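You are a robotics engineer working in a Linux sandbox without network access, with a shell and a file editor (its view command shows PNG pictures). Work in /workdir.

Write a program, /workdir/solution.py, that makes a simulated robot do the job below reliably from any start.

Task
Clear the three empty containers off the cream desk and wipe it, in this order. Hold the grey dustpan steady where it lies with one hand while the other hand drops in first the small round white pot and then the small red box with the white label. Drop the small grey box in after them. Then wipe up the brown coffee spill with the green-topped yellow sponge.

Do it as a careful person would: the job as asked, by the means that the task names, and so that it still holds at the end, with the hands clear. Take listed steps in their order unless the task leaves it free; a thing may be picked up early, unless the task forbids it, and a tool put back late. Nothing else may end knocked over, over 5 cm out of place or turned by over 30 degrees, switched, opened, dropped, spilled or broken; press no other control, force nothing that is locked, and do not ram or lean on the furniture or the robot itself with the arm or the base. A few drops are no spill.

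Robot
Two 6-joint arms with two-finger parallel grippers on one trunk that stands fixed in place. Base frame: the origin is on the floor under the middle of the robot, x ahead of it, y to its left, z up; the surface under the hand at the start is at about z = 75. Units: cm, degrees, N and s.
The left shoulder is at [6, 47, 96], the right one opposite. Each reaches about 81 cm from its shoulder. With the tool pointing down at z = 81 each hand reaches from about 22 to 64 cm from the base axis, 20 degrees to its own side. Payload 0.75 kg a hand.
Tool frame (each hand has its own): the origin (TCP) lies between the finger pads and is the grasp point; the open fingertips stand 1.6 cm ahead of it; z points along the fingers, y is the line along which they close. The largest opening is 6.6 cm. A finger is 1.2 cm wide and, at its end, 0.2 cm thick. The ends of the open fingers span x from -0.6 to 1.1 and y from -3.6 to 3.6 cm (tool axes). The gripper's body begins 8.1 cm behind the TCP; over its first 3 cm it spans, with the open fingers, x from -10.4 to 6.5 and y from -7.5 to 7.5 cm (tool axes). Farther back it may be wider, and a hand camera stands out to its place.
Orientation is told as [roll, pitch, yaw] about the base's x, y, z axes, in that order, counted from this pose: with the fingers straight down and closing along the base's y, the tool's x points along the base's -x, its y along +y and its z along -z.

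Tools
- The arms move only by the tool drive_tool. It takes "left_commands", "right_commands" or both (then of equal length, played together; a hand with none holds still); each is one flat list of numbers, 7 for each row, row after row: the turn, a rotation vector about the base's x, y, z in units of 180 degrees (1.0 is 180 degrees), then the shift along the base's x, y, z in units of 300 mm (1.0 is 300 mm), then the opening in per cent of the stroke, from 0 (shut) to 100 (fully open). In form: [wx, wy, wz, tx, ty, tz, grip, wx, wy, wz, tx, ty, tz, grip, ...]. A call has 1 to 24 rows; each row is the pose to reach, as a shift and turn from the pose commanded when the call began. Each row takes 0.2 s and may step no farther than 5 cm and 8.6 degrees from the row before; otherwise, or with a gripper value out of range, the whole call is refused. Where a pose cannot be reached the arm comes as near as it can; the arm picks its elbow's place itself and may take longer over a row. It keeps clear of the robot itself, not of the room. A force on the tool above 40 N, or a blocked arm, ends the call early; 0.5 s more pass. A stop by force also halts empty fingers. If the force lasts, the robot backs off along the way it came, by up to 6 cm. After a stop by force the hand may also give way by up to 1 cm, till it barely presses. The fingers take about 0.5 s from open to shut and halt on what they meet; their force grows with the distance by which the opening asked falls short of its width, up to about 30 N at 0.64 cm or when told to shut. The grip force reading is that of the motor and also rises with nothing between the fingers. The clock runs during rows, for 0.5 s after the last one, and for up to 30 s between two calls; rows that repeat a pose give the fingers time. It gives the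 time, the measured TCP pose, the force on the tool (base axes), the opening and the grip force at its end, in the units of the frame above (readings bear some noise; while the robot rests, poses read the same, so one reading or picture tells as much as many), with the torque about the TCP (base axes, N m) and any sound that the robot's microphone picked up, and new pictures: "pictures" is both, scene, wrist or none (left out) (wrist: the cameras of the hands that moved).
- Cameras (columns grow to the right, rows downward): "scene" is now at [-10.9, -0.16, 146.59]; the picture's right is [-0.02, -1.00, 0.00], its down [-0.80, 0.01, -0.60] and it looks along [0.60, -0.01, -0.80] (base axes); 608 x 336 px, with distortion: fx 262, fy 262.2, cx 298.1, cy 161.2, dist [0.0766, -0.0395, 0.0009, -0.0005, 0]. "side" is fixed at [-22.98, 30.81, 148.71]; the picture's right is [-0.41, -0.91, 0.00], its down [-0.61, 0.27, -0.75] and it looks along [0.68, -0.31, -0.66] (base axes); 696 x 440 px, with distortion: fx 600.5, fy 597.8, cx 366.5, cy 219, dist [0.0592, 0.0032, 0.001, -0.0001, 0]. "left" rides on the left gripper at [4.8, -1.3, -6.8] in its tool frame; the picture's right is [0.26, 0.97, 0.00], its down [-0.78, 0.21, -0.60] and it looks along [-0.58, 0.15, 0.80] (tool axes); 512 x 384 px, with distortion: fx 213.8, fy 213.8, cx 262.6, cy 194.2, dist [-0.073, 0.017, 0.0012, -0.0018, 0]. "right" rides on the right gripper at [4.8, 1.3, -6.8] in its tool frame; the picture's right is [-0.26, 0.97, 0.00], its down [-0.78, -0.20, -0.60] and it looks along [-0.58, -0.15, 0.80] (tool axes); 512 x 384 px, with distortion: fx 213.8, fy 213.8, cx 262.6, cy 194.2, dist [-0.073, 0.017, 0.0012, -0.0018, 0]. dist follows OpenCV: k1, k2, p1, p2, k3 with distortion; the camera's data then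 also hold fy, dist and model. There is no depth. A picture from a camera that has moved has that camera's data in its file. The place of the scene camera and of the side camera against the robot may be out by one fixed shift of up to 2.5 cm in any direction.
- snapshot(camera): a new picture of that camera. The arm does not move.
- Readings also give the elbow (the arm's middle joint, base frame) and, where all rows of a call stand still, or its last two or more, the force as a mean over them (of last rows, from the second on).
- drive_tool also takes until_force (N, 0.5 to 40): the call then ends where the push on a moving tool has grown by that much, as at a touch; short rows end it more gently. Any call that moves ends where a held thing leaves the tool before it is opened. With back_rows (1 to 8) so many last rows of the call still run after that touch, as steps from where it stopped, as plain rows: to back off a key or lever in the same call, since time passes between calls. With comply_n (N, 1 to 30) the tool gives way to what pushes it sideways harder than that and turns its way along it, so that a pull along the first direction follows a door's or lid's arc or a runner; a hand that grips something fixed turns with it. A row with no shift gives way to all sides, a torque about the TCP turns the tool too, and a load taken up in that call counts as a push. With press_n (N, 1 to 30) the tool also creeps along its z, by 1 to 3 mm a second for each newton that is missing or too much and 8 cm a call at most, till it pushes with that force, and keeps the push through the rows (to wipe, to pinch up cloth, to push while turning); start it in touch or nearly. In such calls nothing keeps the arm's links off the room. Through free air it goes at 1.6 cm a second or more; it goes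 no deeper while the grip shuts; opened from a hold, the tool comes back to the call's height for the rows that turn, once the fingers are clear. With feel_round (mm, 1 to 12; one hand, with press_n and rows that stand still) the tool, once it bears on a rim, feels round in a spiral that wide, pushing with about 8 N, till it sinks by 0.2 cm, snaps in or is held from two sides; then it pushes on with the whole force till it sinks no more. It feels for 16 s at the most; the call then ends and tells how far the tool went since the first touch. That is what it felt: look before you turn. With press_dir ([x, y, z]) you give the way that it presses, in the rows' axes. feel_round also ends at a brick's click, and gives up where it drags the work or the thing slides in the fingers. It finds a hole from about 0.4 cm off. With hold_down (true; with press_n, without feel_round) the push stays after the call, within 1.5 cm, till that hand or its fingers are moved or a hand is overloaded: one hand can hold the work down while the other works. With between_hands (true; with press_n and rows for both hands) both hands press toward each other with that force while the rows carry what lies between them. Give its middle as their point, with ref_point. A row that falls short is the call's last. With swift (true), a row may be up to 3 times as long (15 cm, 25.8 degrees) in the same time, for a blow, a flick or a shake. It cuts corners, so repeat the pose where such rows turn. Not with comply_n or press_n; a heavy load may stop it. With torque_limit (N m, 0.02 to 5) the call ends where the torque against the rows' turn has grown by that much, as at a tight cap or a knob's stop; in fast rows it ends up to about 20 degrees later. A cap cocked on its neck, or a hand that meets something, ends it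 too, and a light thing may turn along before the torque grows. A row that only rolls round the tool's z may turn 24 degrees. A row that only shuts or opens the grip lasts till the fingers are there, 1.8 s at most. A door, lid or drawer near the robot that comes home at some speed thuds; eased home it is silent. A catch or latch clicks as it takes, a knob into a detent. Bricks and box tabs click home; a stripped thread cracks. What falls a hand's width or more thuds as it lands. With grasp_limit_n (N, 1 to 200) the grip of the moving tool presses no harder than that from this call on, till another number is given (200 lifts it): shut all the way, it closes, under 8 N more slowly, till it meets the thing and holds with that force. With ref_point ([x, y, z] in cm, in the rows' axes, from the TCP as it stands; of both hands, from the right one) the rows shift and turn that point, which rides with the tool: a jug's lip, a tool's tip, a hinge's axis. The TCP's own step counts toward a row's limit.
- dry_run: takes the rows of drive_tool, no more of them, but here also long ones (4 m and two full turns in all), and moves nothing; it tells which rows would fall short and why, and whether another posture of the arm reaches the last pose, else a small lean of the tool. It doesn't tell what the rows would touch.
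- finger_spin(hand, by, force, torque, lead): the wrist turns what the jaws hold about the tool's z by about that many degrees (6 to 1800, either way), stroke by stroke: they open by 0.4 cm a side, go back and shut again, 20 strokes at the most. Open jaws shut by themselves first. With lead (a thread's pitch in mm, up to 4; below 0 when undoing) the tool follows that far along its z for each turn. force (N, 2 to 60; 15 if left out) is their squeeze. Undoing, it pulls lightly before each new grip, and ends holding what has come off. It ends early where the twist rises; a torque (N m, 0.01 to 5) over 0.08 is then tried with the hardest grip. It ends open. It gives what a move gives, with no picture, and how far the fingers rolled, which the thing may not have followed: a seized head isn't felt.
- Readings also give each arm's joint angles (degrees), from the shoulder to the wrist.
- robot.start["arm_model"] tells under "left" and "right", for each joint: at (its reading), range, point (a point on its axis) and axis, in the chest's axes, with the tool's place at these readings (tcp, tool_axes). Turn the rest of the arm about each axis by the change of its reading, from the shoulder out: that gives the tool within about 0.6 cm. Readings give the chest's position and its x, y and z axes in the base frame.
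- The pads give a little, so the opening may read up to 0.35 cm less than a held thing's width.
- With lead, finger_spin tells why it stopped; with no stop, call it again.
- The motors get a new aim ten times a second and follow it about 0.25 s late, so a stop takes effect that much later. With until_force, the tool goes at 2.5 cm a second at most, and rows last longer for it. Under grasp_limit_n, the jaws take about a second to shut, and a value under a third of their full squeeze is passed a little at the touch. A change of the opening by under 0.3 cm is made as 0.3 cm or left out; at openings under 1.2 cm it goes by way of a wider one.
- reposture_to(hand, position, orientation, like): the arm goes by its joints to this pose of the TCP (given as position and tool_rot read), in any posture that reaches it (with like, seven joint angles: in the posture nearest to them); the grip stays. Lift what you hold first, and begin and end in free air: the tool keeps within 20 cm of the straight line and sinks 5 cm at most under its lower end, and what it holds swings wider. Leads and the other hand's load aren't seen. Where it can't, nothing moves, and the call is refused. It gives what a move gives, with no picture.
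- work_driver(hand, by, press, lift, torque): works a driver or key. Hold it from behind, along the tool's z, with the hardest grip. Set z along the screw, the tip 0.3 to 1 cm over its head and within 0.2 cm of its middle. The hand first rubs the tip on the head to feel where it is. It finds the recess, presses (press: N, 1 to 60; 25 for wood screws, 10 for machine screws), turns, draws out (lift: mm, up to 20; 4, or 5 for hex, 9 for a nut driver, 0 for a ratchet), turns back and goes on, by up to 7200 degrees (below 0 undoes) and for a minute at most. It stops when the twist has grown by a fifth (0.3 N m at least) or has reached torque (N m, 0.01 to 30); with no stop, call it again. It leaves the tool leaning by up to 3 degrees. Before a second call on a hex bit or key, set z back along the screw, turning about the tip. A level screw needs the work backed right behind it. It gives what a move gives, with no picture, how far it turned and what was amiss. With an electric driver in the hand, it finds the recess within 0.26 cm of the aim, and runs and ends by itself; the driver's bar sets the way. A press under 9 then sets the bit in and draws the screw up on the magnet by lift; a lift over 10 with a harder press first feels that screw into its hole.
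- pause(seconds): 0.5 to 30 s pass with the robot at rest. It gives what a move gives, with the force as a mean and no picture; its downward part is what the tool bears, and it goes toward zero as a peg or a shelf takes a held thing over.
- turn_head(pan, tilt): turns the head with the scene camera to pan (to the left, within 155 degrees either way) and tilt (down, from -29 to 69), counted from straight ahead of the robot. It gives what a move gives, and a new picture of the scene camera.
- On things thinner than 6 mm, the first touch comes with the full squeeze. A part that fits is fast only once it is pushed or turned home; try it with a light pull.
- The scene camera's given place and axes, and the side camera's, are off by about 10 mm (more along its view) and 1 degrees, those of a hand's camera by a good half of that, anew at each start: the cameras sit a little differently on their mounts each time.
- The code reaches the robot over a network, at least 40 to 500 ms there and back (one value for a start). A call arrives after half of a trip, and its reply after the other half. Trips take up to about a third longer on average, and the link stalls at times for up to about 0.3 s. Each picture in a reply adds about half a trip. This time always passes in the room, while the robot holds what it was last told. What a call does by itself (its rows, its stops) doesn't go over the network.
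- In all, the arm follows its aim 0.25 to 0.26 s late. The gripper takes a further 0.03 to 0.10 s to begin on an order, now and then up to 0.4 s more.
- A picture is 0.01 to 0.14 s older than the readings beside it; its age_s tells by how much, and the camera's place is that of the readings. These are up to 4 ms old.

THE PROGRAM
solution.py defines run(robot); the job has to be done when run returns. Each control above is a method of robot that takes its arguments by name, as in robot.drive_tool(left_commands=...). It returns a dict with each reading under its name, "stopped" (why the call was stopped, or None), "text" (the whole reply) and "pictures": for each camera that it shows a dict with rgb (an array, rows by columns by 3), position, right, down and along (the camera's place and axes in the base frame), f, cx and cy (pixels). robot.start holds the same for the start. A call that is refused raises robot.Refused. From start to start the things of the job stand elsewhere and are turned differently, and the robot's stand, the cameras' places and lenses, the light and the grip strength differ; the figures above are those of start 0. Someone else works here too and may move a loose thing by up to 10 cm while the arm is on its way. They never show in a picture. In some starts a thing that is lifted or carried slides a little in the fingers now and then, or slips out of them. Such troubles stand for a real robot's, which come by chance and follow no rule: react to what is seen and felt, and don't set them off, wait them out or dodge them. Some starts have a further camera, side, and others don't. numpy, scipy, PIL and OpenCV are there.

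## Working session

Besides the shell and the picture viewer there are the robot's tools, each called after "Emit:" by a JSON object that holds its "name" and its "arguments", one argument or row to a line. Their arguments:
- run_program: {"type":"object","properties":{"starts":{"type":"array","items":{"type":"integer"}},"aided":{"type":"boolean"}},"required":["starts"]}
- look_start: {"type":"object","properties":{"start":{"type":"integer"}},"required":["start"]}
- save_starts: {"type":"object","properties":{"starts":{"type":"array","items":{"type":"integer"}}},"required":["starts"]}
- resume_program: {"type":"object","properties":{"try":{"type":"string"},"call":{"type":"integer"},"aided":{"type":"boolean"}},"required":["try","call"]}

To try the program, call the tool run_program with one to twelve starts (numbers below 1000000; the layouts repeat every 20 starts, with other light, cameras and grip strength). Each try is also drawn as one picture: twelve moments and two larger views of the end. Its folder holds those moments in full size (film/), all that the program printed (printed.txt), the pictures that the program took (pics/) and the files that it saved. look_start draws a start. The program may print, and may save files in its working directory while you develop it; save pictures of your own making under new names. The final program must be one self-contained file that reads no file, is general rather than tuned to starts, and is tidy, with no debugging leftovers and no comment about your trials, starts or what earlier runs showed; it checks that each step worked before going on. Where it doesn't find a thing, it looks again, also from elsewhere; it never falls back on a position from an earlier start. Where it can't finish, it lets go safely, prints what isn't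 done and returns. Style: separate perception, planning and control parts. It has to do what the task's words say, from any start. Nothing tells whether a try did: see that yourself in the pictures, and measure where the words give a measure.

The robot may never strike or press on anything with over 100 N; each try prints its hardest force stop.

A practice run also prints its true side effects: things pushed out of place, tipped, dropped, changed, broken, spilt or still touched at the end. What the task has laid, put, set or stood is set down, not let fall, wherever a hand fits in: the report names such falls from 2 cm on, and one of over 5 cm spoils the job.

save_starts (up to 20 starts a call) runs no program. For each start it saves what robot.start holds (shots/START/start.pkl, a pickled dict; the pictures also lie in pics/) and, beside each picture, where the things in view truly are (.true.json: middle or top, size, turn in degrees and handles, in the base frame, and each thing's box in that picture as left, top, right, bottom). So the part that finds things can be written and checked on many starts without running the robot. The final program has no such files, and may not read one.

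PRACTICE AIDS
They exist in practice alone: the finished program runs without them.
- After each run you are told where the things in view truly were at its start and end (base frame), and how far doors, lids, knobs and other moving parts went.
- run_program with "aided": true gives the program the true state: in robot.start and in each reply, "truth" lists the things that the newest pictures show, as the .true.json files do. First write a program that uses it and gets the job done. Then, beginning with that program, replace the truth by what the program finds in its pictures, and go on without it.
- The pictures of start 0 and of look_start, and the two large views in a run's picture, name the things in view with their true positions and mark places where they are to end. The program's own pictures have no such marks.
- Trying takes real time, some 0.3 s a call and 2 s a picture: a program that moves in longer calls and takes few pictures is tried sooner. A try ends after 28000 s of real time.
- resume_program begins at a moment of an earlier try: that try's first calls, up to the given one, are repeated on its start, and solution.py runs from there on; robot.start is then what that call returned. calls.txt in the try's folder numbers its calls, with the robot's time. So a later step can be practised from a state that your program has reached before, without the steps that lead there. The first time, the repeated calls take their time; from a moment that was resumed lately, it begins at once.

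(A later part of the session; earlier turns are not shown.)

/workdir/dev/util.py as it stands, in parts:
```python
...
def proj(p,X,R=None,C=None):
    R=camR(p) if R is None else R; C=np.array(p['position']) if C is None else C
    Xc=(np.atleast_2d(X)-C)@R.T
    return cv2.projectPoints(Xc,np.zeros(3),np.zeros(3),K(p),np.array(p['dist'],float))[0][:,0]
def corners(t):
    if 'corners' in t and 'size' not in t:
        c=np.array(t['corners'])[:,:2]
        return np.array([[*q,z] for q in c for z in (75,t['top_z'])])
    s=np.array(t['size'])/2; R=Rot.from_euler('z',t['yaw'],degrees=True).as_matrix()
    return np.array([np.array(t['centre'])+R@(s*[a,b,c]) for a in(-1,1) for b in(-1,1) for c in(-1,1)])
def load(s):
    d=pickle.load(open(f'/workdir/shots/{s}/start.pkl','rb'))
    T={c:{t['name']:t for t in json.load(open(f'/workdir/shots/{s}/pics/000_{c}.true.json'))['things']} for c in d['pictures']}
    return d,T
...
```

View /workdir/view/o.png

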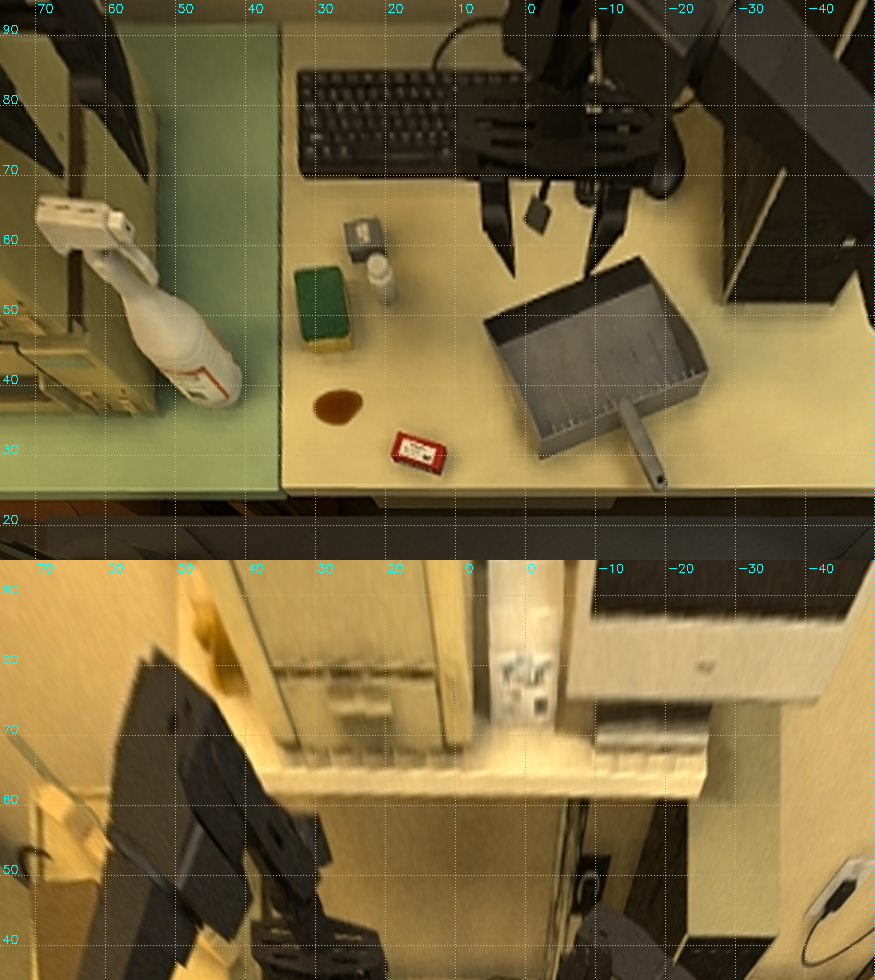

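View /workdir/view/o2.png

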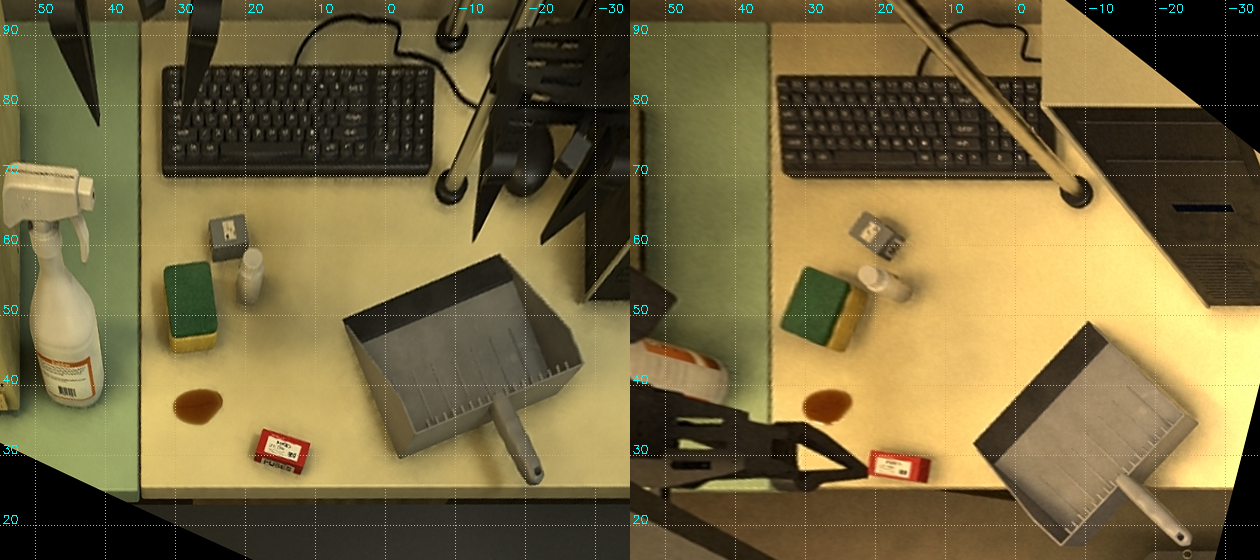

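```bash
cd /workdir; cat > dev/exp_base.py <<'E'
import pickle, time
import numpy as np, cv2
from scipy.spatial.transform import Rotation as Rot
R0=np.diag([-1.,1,-1])
LOG=[]
def Rz(a): return Rot.from_euler('z',a,degrees=True).as_matrix()
def Ry(a): return Rot.from_euler('y',a,degrees=True).as_matrix()
def Rx(a): return Rot.from_euler('x',a,degrees=True).as_matrix()
def ori(yaw,tilt=0,roll=0): return Rz(yaw)@Ry(-tilt)@Rx(roll)@R0
class X:
    def __init__(s,robot):
        s.r=robot; s.last=robot.start; s.grip={'left':100,'right':100}; LOG.append(('start',robot.start))
    def pose(s,h):
        return np.array(s.last[h+'_position']), Rot.from_euler('xyz',s.last[h+'_tool_rot'],degrees=True).as_matrix()@R0
    def rel(s,h,d,w=(0,0,0),grip=None,step=3.0,hold=1,tag='',**kw):
        d=np.array(d,float);w=np.array(w,float)
        if grip is not None: s.grip[h]=grip
        n=int(min(24-hold,max(1,np.ceil(max(np.linalg.norm(d)/step,np.degrees(np.linalg.norm(w))/7)))))
        rows=[]
        for i in list(range(1,n+1))+[n]*hold:
            rows+=[*(w*i/n/np.pi),*(d*i/n/30),s.grip[h]]
        r=s.r.drive_tool(**{h+'_commands':[float(v) for v in rows]},**kw)
        s.last=r; LOG.append((tag,r))
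        if r['stopped']: print('STOPPED',r['stopped'])
        return r
    def go(s,h,p,R,**kw):
        p0,Rc=s.pose(h)
        r=s.rel(h,np.array(p)-p0,Rot.from_matrix(R@Rc.T).as_rotvec(),**kw)
        p1,R1=s.pose(h)
        print('go',h,np.round(p,1),'err',np.round(p1-p,2),np.round(np.degrees(Rot.from_matrix(R1@R.T).as_rotvec()),1),'F',r[h+'_force'],'t',r['t'],r[h+'_joint angles'])
        return r
    def snap(s,c,tag=''):
        r=s.r.snapshot(camera=c); LOG.append((tag,r)); return r
    def save(s):
        pickle.dump(LOG,open('log.pkl','wb'))
E
cat dev/exp_base.py - > solution.py <<'E'
def run(robot):
    x=X(robot)
    try:
        print(robot.start.keys())
        r=x.go('right',[30,-30,108],ori(30),pictures='none'); print(r['text'])
        r=x.go('left',[42,18,104],ori(0),pictures='wrist'); print(r['text']); print({k:v for k,v in r.items() if k not in('pictures','text','truth')})
        for p,o in [([44,16,96],(0,0)),([44,16,96],(-45,0)),([44,16,96],(-90,0)),([44,16,96],(-30,25)),([44,16,96],(30,0)),([52,20,90],(-30,0)),([52.7,19.8,84],(-30,0)),
                    ([59.7,22.6,86],(-20,20)),([59.7,22.6,81],(10,20)),([49.3,28,86],(7,0)),([49.3,28,81],(7,0)),([40,18,88],(-40,0)),([30,15,86],(-60,0)),([29.8,15,80],(-107,0)),([34,12,92],(-40,0)),([40,-3,92],(-50,20)),([41,-8,86],(-55,30))]:
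            x.go('left',p,ori(*o),pictures='none')
            x.go('left',p,ori(*o),pictures='wrist',tag='look')
        x.go('left',[40,12,95],ori(-30),pictures='none')
        for d in [.1,.1,.1,.1,.1,.1,.1,.1,-.1,-.1,-.1,-.1,-.1,-.1,-.1,-.1,-.1,-.1]:
            r=x.rel('left',[0,d,0],pictures='none'); print(d,r['left_position'],r['left_tool_rot'],r['left_force'])
        for d in [.2,.2,.2,.2,.2,.2,-.2,-.2,-.2,-.2,-.2,-.2,-.2,-.2]:
            r=x.rel('left',[0,0,d],pictures='none'); print(d,r['left_position'],r['left_tool_rot'],r['left_force'])
        for g in [75,50,25,0,100]:
            r=x.rel('left',[0,0,0],grip=g,pictures='wrist',tag='grip'); print(g,r['left_opening'],r['left_grip_force'])
        r=robot.dry_run(left_commands=[0,0,0,1.2,0,0,100]); print(r)
        r=robot.dry_run(left_commands=[0,0,0,-.9,0,-.55,100]); print(r)
        r=robot.dry_run(left_commands=[0,0,0,-.3,-1.4,.3,100]); print(r)
        r=robot.turn_head(pan=0,tilt=55); LOG.append(('head',r)); print(r['text'])
    finally:
        x.save()
E
```

```text
(no output)
```

Emit:
{"name": "run_program", "arguments": {
  "starts": [0],
  "aided": true
}}

```text
start 0: the program ran to its end; ended at 101 s after 78 calls; force stops 0; side effects: sponge was laid on the spill, not wiped over it; picture: runs/002_start0/film.png
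truly, at the start (base frame, cm): dustpan middle [38.1, -11.5, 78.2], turned 22.0 degrees; tablet pot middle [52.7, 19.8, 77.5], turned 110.0 degrees; spare parts box middle [29.8, 15.0, 75.9], turned -107.0 degrees; washer box middle [59.7, 22.6, 76.0], turned -170.0 degrees; sponge middle [49.3, 28.0, 76.6]; alcohol spray bottle trigger middle [39.7, 40.5, 94.5], turned to -0.0 degrees (shut 0.0, open 20.0); degasser power switch middle [35.0, 54.9, 104.9], turned to -7.0 degrees (shut -7.0, open 7.0); short stack detector power switch middle [35.0, 54.0, 91.8], turned to -7.0 degrees (shut -7.0, open 7.0); alcohol spray bottle middle [40.2, 43.5, 87.0], turned 80.0 degrees; short stack detector zero key middle [35.3, 58.0, 93.6], slid to -0.0 (shut 0.0, open 0.3); short stack detector lamp key middle [35.3, 58.0, 91.4], slid to -0.0 (shut 0.0, open 0.3); short stack pump power switch middle [35.0, 54.0, 78.2], turned to -7.0 degrees (shut -7.0, open 7.0); short stack pump test key middle [35.3, 58.0, 80.0], slid to -0.0 (shut 0.0, open 0.3); spare leak tray middle [59.1, 63.0, 110.9], turned -129.0 degrees; short stack pump run key middle [35.3, 58.0, 77.8], slid to -0.0 (shut 0.0, open 0.3); desk drawer middle [45.3, 5.5, 61.0], slid to 0.0 (shut 0.0, open 30.0)
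truly, at the end (base frame, cm): dustpan middle [38.1, -11.5, 78.2], turned 22.0 degrees; tablet pot middle [52.7, 19.8, 77.5], turned 110.0 degrees; spare parts box middle [29.8, 15.0, 75.9], turned -107.0 degrees; washer box middle [59.7, 22.6, 76.0], turned -170.0 degrees; sponge middle [49.3, 28.0, 76.6]; alcohol spray bottle trigger middle [39.7, 40.5, 94.5], turned to -0.0 degrees (shut 0.0, open 20.0); computer power key middle [50.9, -39.5, 85.0], slid to -0.0 (shut 0.0, open 0.3); alcohol spray bottle middle [40.2, 43.5, 87.0], turned 80.0 degrees; desk drawer middle [45.3, 5.5, 61.0], slid to 0.0 (shut 0.0, open 30.0); keyboard middle [76.0, 13.0, 76.3], turned -90.0 degrees; printer paper tray middle [75.3, 21.5, 117.4], slid to 0.0 (shut 0.0, open 17.0); short stack detector power switch middle [35.0, 54.0, 91.8], turned to -7.0 degrees (shut -7.0, open 7.0); computer middle [71.0, -35.5, 92.6], turned -90.0 degrees
truly, parts that move: alcohol spray bottle trigger turns from 0 (shut) to 20 (open) degrees: -0 at the start, -0 to -0 on the way, -0 at the end; degasser power switch turns from -7 (shut) to 7 (open) degrees: -7 at the start, -7 to -7 on the way, -7 at the end; short stack detector power switch turns from -7 (shut) to 7 (open) degrees: -7 at the start, -7 to -7 on the way, -7 at the end; short stack detector zero key slides from 0 (shut) to 3 (open) mm: -0 at the start, -0 to -0 on the way, -0 at the end; short stack detector lamp key slides from 0 (shut) to 3 (open) mm: -0 at the start, -0 to -0 on the way, -0 at the end; short stack pump power switch turns from -7 (shut) to 7 (open) degrees: -7 at the start, -7 to -7 on the way, -7 at the end; short stack pump test key slides from 0 (shut) to 3 (open) mm: -0 at the start, -0 to -0 on the way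, -0 at the end; short stack pump run key slides from 0 (shut) to 3 (open) mm: -0 at the start, -0 to -0 on the way, -0 at the end
, 31.5, 75.3], [44.5, 30.4, 76.7], [45.2, 24.4, 75.3]], 'top_z': 78.2}, {'name': 'alcohol spray bottle trigger', 'centre': [39.7, 40.5, 94.5], 'handles': [[39.6, 39.8, 94.0]], 'moves': 'turns', 'axis': [0.98, -0.17, 0.0], 'pivot': [39.7, 40.9, 96.8], 'now': -0.0, 'shut_open': [0.0, 20.0]}, {'name': 'computer power key', 'centre': [50.9, -39.5, 85.0], 'handles': [[50.6, -39.5, 85.0]], 'moves': 'slides', 'axis': [1.0, 0.0, 0.0], 'now': -0.0, 'shut_open': [0.0, 0.3]}, {'name': 'alcohol spray bottle', 'centre': [40.2, 43.5, 87.0], 'size': [9.9, 7.5, 24.0], 'yaw': 80.0, 'tilt': 0, 'foot_top_z': [75.0, 99.0]}, {'name': 'desk drawer', 'centre': [45.3, 5.5, 61.0], 'handles': [[30.0, 5.5, 67.6]], 'moves': 'slides', 'axis': [-1.0, 0.0, 0.0], 'now': 0.0, 'shut_open': [0.0, 30.0]}, {'name': 'keyboard', 'centre': [76.0, 13.0, 76.3], 'size': [38.0, 13.5, 2.6], 'yaw': -90.0, 'tilt': 0, 'foot_top_z': [75.0, 77.6]}, {'name': 'printer paper tray', 'centre': [75.3, 21.5, 117.4], 'handles': [[65.7, 21.5, 119.1]], 'moves': 'slides', 'axis': [-1.0, 0.0, 0.0], 'now': 0.0, 'shut_open': [0.0, 17.0]}, {'name': 'short stack detector power switch', 'centre': [35.0, 54.0, 91.8], 'handles': [[34.7, 54.0, 91.1]], 'moves': 'turns', 'axis': [0.0, -1.0, 0.0], 'pivot': [35.2, 54.0, 91.8], 'now': -7.0, 'shut_open': [-7.0, 7.0]}, {'name': 'spare parts box', 'centre': [75.0, 0.5, 118.5], 'size': [9.0, 7.0, 5.5], 'yaw': -90.0, 'tilt': 0, 'foot_top_z': [115.8, 121.3]}, {'name': 'computer', 'centre': [71.0, -35.5, 92.6], 'size': [16.2, 40.3, 35.3], 'yaw': -90.0, 'tilt': 0, 'foot_top_z': [75.0, 110.3]}, {'name': 'degasser power switch', 'centre': [35.0, 54.9, 104.9], 'handles': [[34.7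, 54.9, 104.2]], 'moves': 'turns', 'axis': [0.0, -1.0, 0.0], 'pivot': [35.2, 54.9, 104.9], 'now': -7.0, 'shut_open': [-7.0, 7.0]}], 'pictures': {}}
t: 100.9
left_position: [40.21, 11.53, 95.7]
left_tool_rot: [0.1, -1.1, -30.1]
left_force: [-0.8, 1.7, 1.4]
left_torque: [-0.06, -0.02, -0.02]
left_opening: 6.61
left_grip_force: 0.2
left_joint angles: [46.2, 27.7, 0.0, 70.3, -0.3, 81.1, 16.0]
left_elbow: [19.31, 33.08, 119.82]
right_position: [30.2, -30.15, 108.79]
right_tool_rot: [1.3, 0.2, 30.0]
right_force: [0.3, -0.3, 0.7]
right_torque: [0.04, 0.01, -0.01]
right_opening: 6.61
right_grip_force: 0.1
right_joint angles: [34.0, -12.0, 0.0, 97.8, 1.3, 94.3, 4.0]
right_elbow: [5.7, -47.2, 126.61]
chest position: [-0.0, -0.02, 96.01]
chest axes: [[1.0, 0.0, 0.0], [0.0, 1.0, 0.0], [0.0, 0.0, 1.0]]
head pan, tilt: [0.0, 55.1]
```

```bash
cd /workdir; ls runs/002_start0 runs/002_start0/film; cut -c1-400 runs/002_start0/printed.txt | grep -v "^left_\|^right_\|^chest" | head -110; head -5 runs/002_start0/calls.txt | cut -c1-300
```

```text
runs/002_start0:
calls.txt
film
film.png
log.pkl
pics
printed.txt
solution.py

runs/002_start0/film:
00_0s.png
01_13s.png
02_25s.png
03_30s.png
04_41s.png
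05_52s.png
06_63s.png
07_74s.png
08_84s.png
09_89s.png
10_99s.png
11_101s.png
dict_keys(['stopped', 'text', 't', 'left_position', 'left_tool_rot', 'left_force', 'left_torque', 'left_opening', 'left_grip_force', 'left_joint angles', 'left_elbow', 'right_position', 'right_tool_rot', 'right_force', 'right_torque', 'right_opening', 'right_grip_force', 'right_joint angles', 'right_elbow', 'chest position', 'chest axes', 'head pan, tilt', 'truth', 'pictures', 'arm_model'])
go right [ 30 -30 108] err [0.46 0.07 0.4 ] [ 0.8  1.3 -0. ] F [10.5, 8.8, 4.0] t 2.8 [34.0, -11.0, 0.0, 97.6, 1.3, 94.0, 4.1]
t: 2.8
right joints allow a turn about the tool's z of: [170.0, -180.0]
head pan, tilt: [-0.9, 53.2]
go left [ 42  18 104] err [-0.07  0.21 -0.13] [ 0.3 -0.1 -0.1] F [-12.7, 10.9, -6.7] t 4.8 [38.8, 20.7, 0.0, 65.8, -0.2, 93.7, 38.7]
t: 4.8
left joints allow a turn about the tool's z of: [210.0, -130.0]
head pan, tilt: [-0.9, 53.2]
{'stopped': None, 't': 4.8, 'left_position': [41.93, 18.21, 103.87], 'left_tool_rot': [0.3, -0.1, -0.1], 'left_force': [-12.7, 10.9, -6.7], 'left_torque': [-0.01, 0.1, -0.03], 'left_opening': 6.61, 'left_grip_force': 0.1, 'left_joint angles': [38.8, 20.7, 0.0, 65.8, -0.2, 93.7, 38.7], 'left_elbow': [18.6, 36.9, 122.0], 'right_position': [30.43, -29.96, 108.39], 'right_tool_rot': [1.3, 0.7, 30.0], 
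go left [44 16 96] err [-0.02  0.    0.41] [-0.2 -0.3 -0. ] F [3.2, -1.3, 5.8] t 6.3 [39.2, 27.4, 0.0, 69.3, 0.0, 82.9, 39.2]
go left [44 16 96] err [ 0.01 -0.04  0.08] [-0.2 -0.3 -0. ] F [2.9, -2.1, 6.7] t 7.3 [39.2, 27.6, 0.0, 69.6, 0.0, 82.4, 39.2]
go left [44 16 96] err [-0.15 -0.05 -0.49] [0.1 0.8 0.2] F [-15.3, 12.8, -3.7] t 9.6 [39.2, 28.4, 0.0, 69.4, 0.5, 82.9, -5.7]
go left [44 16 96] err [ 0.    0.03 -0.41] [ 0.4  0.4 -0.2] F [-8.3, 6.0, -3.2] t 10.7 [39.2, 28.4, 0.0, 69.3, 0.0, 83.0, -6.1]
go left [44 16 96] err [ 0.06 -0.07 -0.2 ] [-0.6  1.1  0.1] F [-10.0, 7.1, -5.0] t 12.9 [38.8, 28.4, 0.0, 68.8, 1.1, 83.3, -51.3]
go left [44 16 96] err [ 0.22  0.07 -0.22] [0.3 0.2 0.1] F [3.7, -3.6, -1.2] t 14.0 [39.0, 28.4, 0.0, 68.9, -0.1, 83.1, -50.9]
go left [44 16 96] err [ 0.   -0.09 -0.52] [2.5 0.3 0.4] F [14.6, -13.5, 0.6] t 16.9 [42.0, 14.0, 0.0, 95.2, -9.0, 48.5, 16.7]
go left [44 16 96] err [-0.07 -0.04  0.03] [-0.  -0.2 -0.1] F [12.9, -13.0, 0.3] t 18.0 [41.3, 12.5, 0.0, 96.7, -6.8, 46.2, 14.8]
go left [44 16 96] err [-0.19  0.02  1.24] [ 1.4 -1.8 -0.2] F [-15.7, 13.8, -5.2] t 20.8 [40.3, 26.7, 0.0, 68.8, -2.2, 83.9, 70.2]
go left [44 16 96] err [ 0.1  -0.14  0.46] [-0.2 -0.5  0.6] F [2.2, -3.9, 6.7] t 21.9 [39.3, 27.7, 0.0, 68.7, -0.1, 83.1, 69.8]
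go left [52 20 90] err [-0.33  0.32 -0.6 ] [0.4 1.3 0.1] F [-19.3, 10.1, -1.5] t 24.5 [30.2, 40.2, 0.0, 60.7, 0.3, 80.5, 0.2]
go left [52 20 90] err [ 0.1   0.07 -0.12] [0.  0.4 0.1] F [-18.4, 10.8, -1.8] t 25.5 [30.2, 40.4, 0.0, 59.5, 0.2, 80.5, 0.2]
go left [52.7 19.8 84. ] err [ 0.31 -0.14  0.64] [-0.3 -0.6  0.1] F [4.2, -2.1, 5.8] t 26.8 [30.2, 44.8, 0.0, 61.6, 0.0, 72.9, 0.3]
go left [52.7 19.8 84. ] err [0.05 0.01 0.  ] [-0.1 -0.2 -0.2] F [3.3, -2.5, 5.8] t 27.9 [30.2, 45.0, 0.0, 62.6, 0.0, 72.3, 0.0]
go left [59.7 22.6 86. ] err [-0.69  0.11 -2.65] [ 1.2  2.1 -0.2] F [22.7, -10.6, -4.1] t 29.7 [25.3, 42.6, 0.0, 70.3, -2.5, 49.8, 6.3]
go left [59.7 22.6 86. ] err [-0.04 -0.04 -0.29] [0.2 0.2 0.1] F [-1.7, 0.4, -8.7] t 30.7 [25.1, 40.7, 0.0, 69.4, -2.3, 50.2, 6.3]
go left [59.7 22.6 81. ] err [0.28 0.08 2.32] [ 0.6 -2.3 -0. ] F [-19.1, 11.5, 0.8] t 32.6 [28.9, 44.7, 0.0, 67.4, -18.0, 51.6, 48.1]
go left [59.7 22.6 81. ] err [-0.23 -0.14  0.04] [0.4 0.1 0.1] F [-18.0, 9.0, 3.4] t 33.6 [28.9, 47.1, 0.0, 66.9, -16.3, 51.5, 47.5]
go left [49.3 28.  86. ] err [ 0.23 -0.17 -1.22] [0.3 0.9 0.3] F [16.5, -8.5, -6.7] t 35.5 [23.7, 32.3, 0.0, 84.2, 0.2, 64.4, 30.9]
go left [49.3 28.  86. ] err [0.03 0.1  0.02] [-0.2  0.2 -0.2] F [16.8, -8.1, -4.3] t 36.5 [23.5, 30.2, 0.0, 85.3, 0.3, 64.6, 30.0]
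go left [49.3 28.  81. ] err [0.27 0.02 1.91] [-0.7 -1.6  0.3] F [3.8, -1.5, 5.9] t 37.8 [23.5, 32.4, 0.0, 88.3, 0.0, 57.7, 30.8]
go left [49.3 28.  81. ] err [-0.21  0.07 -0.14] [ 0.2  0.1 -0. ] F [-4.0, 2.1, 5.4] t 38.8 [23.7, 34.8, 0.0, 88.4, -0.1, 57.0, 30.7]
go left [40 18 88] err [-0.03  0.18 -1.85] [1.1 1.9 0.4] F [3.0, -0.6, -8.6] t 41.1 [40.1, 26.7, 0.0, 91.2, 0.5, 64.4, 0.3]
go left [40 18 88] err [ 0.13 -0.06  0.03] [ 0.1  0.  -0.5] F [2.6, -1.5, -8.4] t 42.2 [40.5, 24.3, 0.0, 91.2, -0.1, 64.7, 0.0]
go left [30 15 86] err [0.11 0.22 0.69] [-0.6  0.1  0.3] F [10.8, -12.2, -3.7] t 43.9 [52.6, 17.1, 0.0, 105.7, 0.5, 56.7, -7.4]
go left [30 15 86] err [-0.04 -0.13  0.67] [-1.1 -0.5 -0.1] F [3.9, -4.6, 1.5] t 44.9 [53.1, 17.1, 0.0, 105.8, 0.3, 56.0, -7.2]
go left [29.8 15.  80. ] err [ 0.04 -0.37  0.81] [-1.1  0.3 -0.2] F [1.5, -3.4, 6.7] t 47.1 [53.2, 24.2, 0.0, 107.9, 1.2, 47.2, -54.8]
go left [29.8 15.  80. ] err [ 0.14  0.09 -0.12] [ 0.1 -0.1 -0.1] F [0.5, -0.5, 4.5] t 48.2 [53.2, 25.3, 0.0, 108.4, -0.3, 46.3, -53.7]
go left [34 12 92] err [-0.44  0.18 -1.96] [ 2.2  1.3 -0.5] F [-2.8, 2.5, -7.9] t 51.1 [51.8, 23.6, 0.0, 88.2, -0.4, 70.8, 11.4]
go left [34 12 92] err [ 0.06  0.14 -0.18] [0.2 0.2 0.4] F [0.0, -1.8, -7.1] t 52.2 [51.1, 21.6, 0.0, 87.7, 0.1, 71.1, 11.5]
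go left [40 -3 92] err [0.23 0.04 1.31] [-1.4 -0.5  0.2] F [-10.6, 18.2, -1.6] t 54.3 [56.2, 39.1, 0.0, 57.9, -2.0, 61.8, 7.0]
go left [40 -3 92] err [ 0.14 -0.22  0.33] [-0.7 -0.3 -0.2] F [-7.7, 13.6, -0.4] t 55.3 [56.5, 40.3, 0.0, 57.4, -2.4, 61.7, 7.1]
go left [41 -8 86] err [-0.12  0.15 -0.64] [0.9 0.5 0. ] F [-11.4, 20.4, 1.3] t 56.8 [58.1, 48.9, 0.0, 57.3, -2.3, 44.9, 4.3]
go left [41 -8 86] err [-0.1  -0.09 -0.49] [0.3 0.  0.1] F [-6.5, 12.5, -0.8] t 57.8 [58.2, 48.9, 0.0, 57.3, -2.6, 44.2, 4.6]
go left [40 12 95] err [ 0.29 -0.58 -0.56] [ 0.3 -0.2 -0.4] F [14.7, -17.1, -0.3] t 60.2 [46.2, 29.3, 0.0, 70.0, -0.4, 80.9, 15.8]
0.1 [40.25, 11.59, 94.56] [0.5, 0.1, -30.3] [14.9, -17.9, 0.3]
0.1 [40.27, 11.65, 94.57] [0.5, 0.1, -30.2] [14.0, -14.9, 0.2]
0.1 [40.11, 12.01, 94.57] [0.5, 0.4, -30.1] [14.1, -17.0, 0.6]
0.1 [40.15, 12.06, 94.59] [0.5, 0.4, -30.1] [14.4, -14.8, 0.5]
0.1 [40.2, 12.21, 94.62] [0.5, 0.5, -30.1] [15.7, -18.0, 1.9]
0.1 [40.15, 12.27, 94.65] [0.5, 0.5, -30.1] [16.0, -17.1, 1.6]
0.1 [40.12, 12.35, 94.6] [0.5, 0.5, -30.1] [13.2, -15.4, 0.6]
0.1 [40.07, 12.42, 94.63] [0.5, 0.5, -30.2] [16.1, -17.6, 1.6]
-0.1 [40.08, 12.43, 94.62] [0.5, 0.4, -30.1] [15.9, -16.6, 2.4]
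-0.1 [40.08, 12.43, 94.64] [0.5, 0.4, -30.1] [5.4, -5.8, -2.2]
-0.1 [40.08, 12.42, 94.68] [0.5, 0.4, -30.1] [-1.3, 1.4, -5.0]
-0.1 [40.05, 12.36, 94.72] [0.5, 0.3, -30.2] [-1.7, 3.7, -7.1]
-0.1 [40.11, 12.25, 94.91] [0.4, 0.1, -30.2] [-4.6, 5.3, -6.7]
-0.1 [40.1, 12.17, 95.01] [0.4, -0.1, -30.2] [-4.1, 6.4, -7.3]
-0.1 [40.18, 12.09, 95.15] [0.3, -0.3, -30.1] [-6.8, 7.6, -6.7]
-0.1 [40.18, 11.97, 95.28] [0.3, -0.5, -30.1] [-7.5, 9.4, -6.4]
-0.1 [40.17, 11.86, 95.44] [0.2, -0.6, -30.1] [-8.0, 10.2, -5.7]
-0.1 [40.18, 11.74, 95.53] [0.1, -0.8, -30.1] [-9.6, 11.3, -6.1]
0.2 [40.09, 11.72, 95.59] [0.2, -0.7, -30.1] [-8.5, 9.0, -6.9]
0.2 [40.1, 11.69, 95.81] [0.2, -0.6, -30.1] [-8.6, 10.4, -6.2]
0.2 [40.1, 11.69, 95.95] [0.2, -0.6, -30.1] [-9.8, 8.6, -6.5]
0.2 [40.14, 11.63, 96.25] [0.2, -0.7, -30.1] [-5.8, 6.7, -4.2]
0.2 [40.12, 11.63, 96.42] [0.2, -0.6, -30.1] [-9.5, 9.2, -7.1]
0.2 [40.1, 11.65, 96.53] [0.2, -0.5, -30.1] [-9.5, 9.6, -6.4]
-0.2 [40.11, 11.64, 96.55] [0.2, -0.6, -30.1] [0.5, 1.3, 0.6]
-0.2 [40.16, 11.59, 96.55] [0.2, -0.8, -30.1] [4.4, -4.9, 3.7]
-0.2 [40.18, 11.54, 96.44] [0.1, -0.9, -30.1] [7.5, -7.6, 5.8]
-0.2 [40.17, 11.57, 96.27] [0.1, -0.9, -30.1] [7.6, -8.0, 5.8]
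-0.2 [40.15, 11.6, 96.06] [0.1, -0.9, -30.1] [8.3, -7.6, 5.7]
-0.2 [40.16, 11.57, 95.98] [0.1, -1.0, -30.1] [5.6, -6.3, 4.9]
-0.2 [40.2, 11.57, 95.85] [0.0, -1.1, -30.1] [4.8, -6.8, 5.5]
-0.2 [40.23, 11.54, 95.81] [0.0, -1.2, -30.1] [5.8, -5.3, 5.7]
75 4.99 0.0
50 3.31 0.1
25 1.71 0.0
0 0.0 23.7
100 6.61 0.1
{'stopped': None, 'text': 'left hand would fall short: row 1 (row 1: the arm is stretched; short by 24.6 cm and 0.0 degrees; no clear posture reaches the last pose from here)', 'left hand would fall short': 'row 1 (row 1: the arm is stretched; short by 24.6 cm and 0.0 degrees; no clear posture reaches the last pose from here)', 'truth': [{'name': 'dustpan', 'centre': [38.1, -11.5, 78.2], 'size': [
{'stopped': None, 'text': "left hand would fall short: row 1 (row 1: the arm would meet the robot's body; short by 8.8 cm and 0.0 degrees; no clear posture reaches the last pose from here)", 'left hand would fall short': "row 1 (row 1: the arm would meet the robot's body; short by 8.8 cm and 0.0 degrees; no clear posture reaches the last pose from here)", 'truth': [{'name': 'dustpan', 'centre': [3
{'stopped': None, 'text': 'left hand would fall short: row 1 (row 1: the arm is stretched; short by 31.8 cm and 0.0 degrees; no clear posture reaches the last pose from here)', 'left hand would fall short': 'row 1 (row 1: the arm is stretched; short by 31.8 cm and 0.0 degrees; no clear posture reaches the last pose from here)', 'truth': [{'name': 'dustpan', 'centre': [38.1, -11.5, 78.2], 'size': [
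t: 100.9
head pan, tilt: [0.0, 55.1]
1 2.8 s drive_tool
2 4.8 s drive_tool
3 6.3 s drive_tool
4 7.3 s drive_tool
5 9.6 s drive_tool
```

View /workdir/runs/002_start0/film.png

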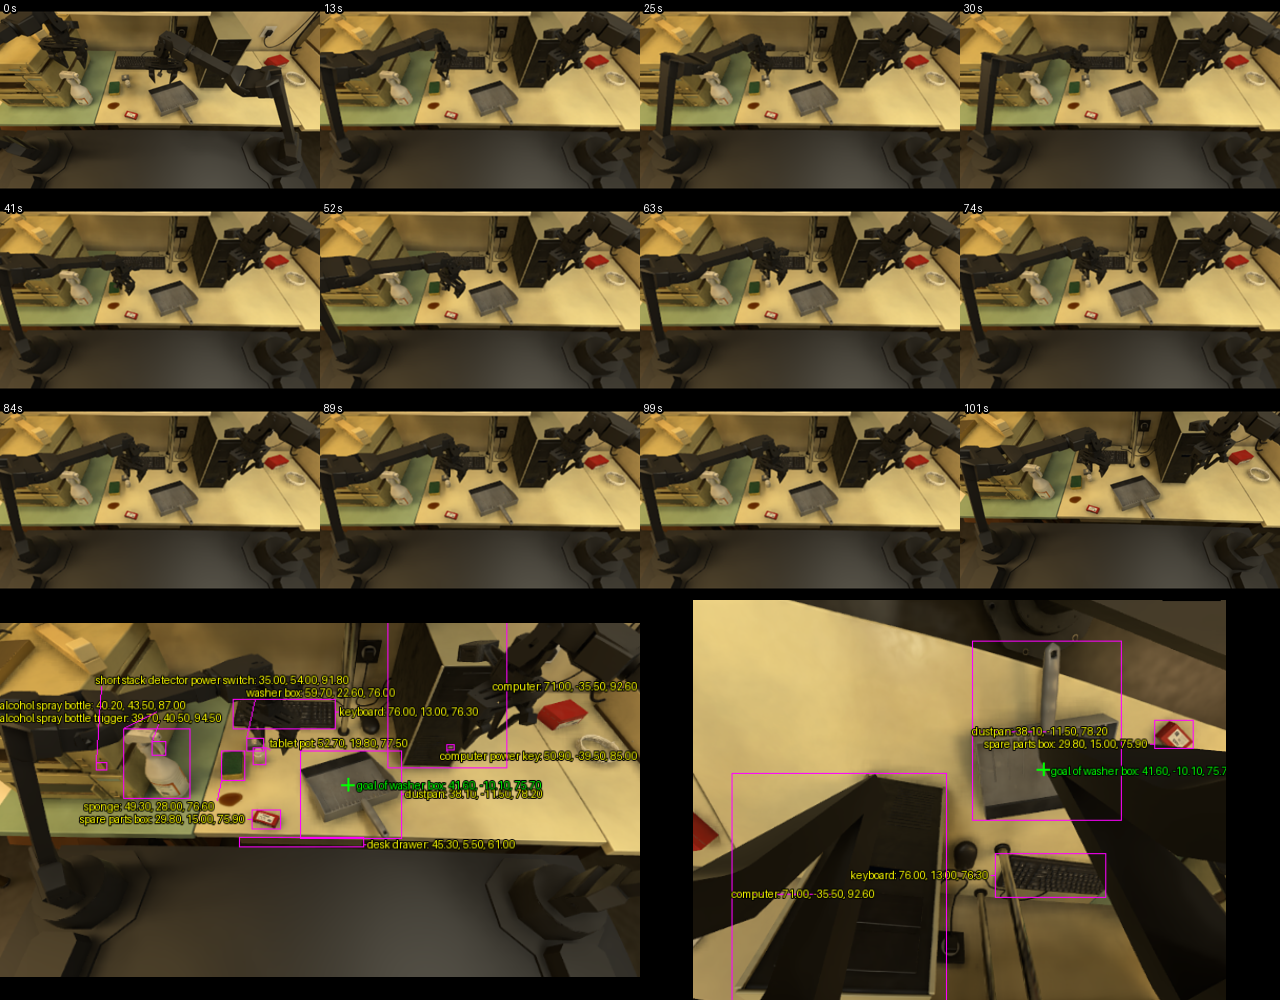

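```bash
cd /workdir; python3 - <<'E'
import sys; sys.path.insert(0,'dev')
from util import *
L=pickle.load(open('runs/002_start0/log.pkl','rb'))
ims=[]
for i,(tag,r) in enumerate(L):
    if tag in('look','grip'):
        p=r['pictures']['left']; im=p['rgb'][:,:,::-1].copy()
        for t in r['truth']:
            if t['name'] in('tablet pot','washer box','sponge','spare parts box') and t['centre'][2]<100:
                c=corners(t)
                if (((c-p['position'])@p['along'])>2).all():
                    for u in proj(p,c):
                        if abs(u).max()<2000: cv2.circle(im,(int(u[0]),int(u[1])),1,(255,0,255),-1)
        cv2.putText(im,f"{i} {r['left_position']}",(5,378),0,.5,(0,255,0),1)
        ims.append(im)
print(len(ims))
sel=[ims[i] for i in (0,2,3,6,7,8,9,10,13,16,19,20)]
cv2.imwrite('view/a.png',np.vstack([np.hstack(sel[i:i+4]) for i in (0,4,8)]))
E
```

```text
22
```

View /workdir/view/a.png

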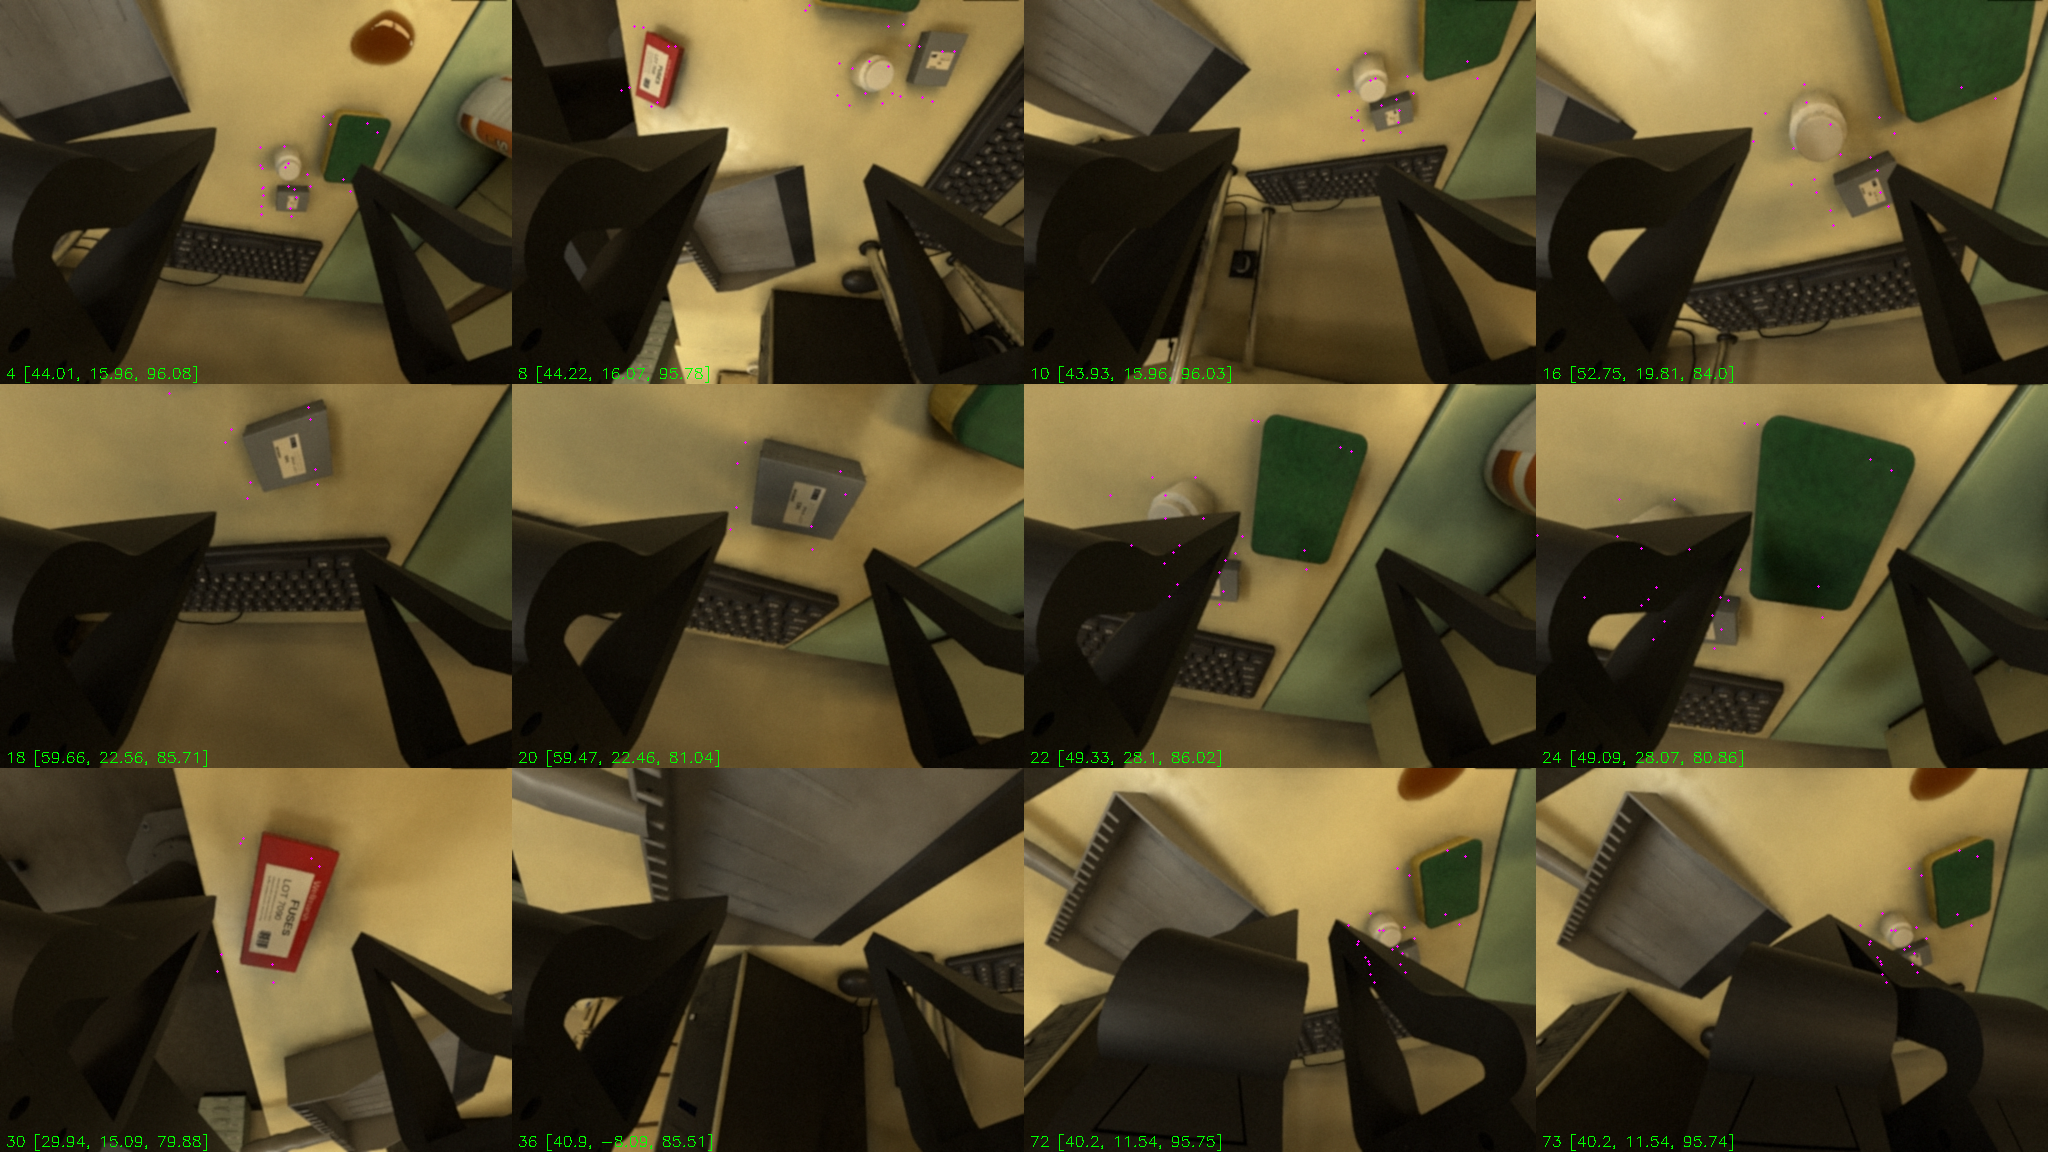

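```bash
cd /workdir; python3 - <<'E'
import sys; sys.path.insert(0,'dev')
from util import *
def crop(s,c,n,m,f):
    d,T=load(s); b=T[c][n]['box']; im=d['pictures'][c]['rgb'][:,:,::-1]
    cx,cy=(b[0]+b[2])//2,(b[1]+b[3])//2
    im=cv2.copyMakeBorder(im,200,200,200,200,cv2.BORDER_CONSTANT)
    return cv2.resize(im[cy+200-m[1]:cy+200+m[1],cx+200-m[0]:cx+200+m[0]],None,fx=f,fy=f,interpolation=cv2.INTER_CUBIC)
a=np.hstack([crop(s,'side','tablet pot',(25,25),6) for s in (0,1,3,8,12)])
b=np.hstack([crop(s,'side','dustpan',(125,90),3) for s in (0,1)])
c=np.hstack([crop(s,'side','dustpan',(125,90),3) for s in (3,12)])
cv2.imwrite('view/a.png',np.vstack([a,b,c]))
E
```

```text
(no output)
```

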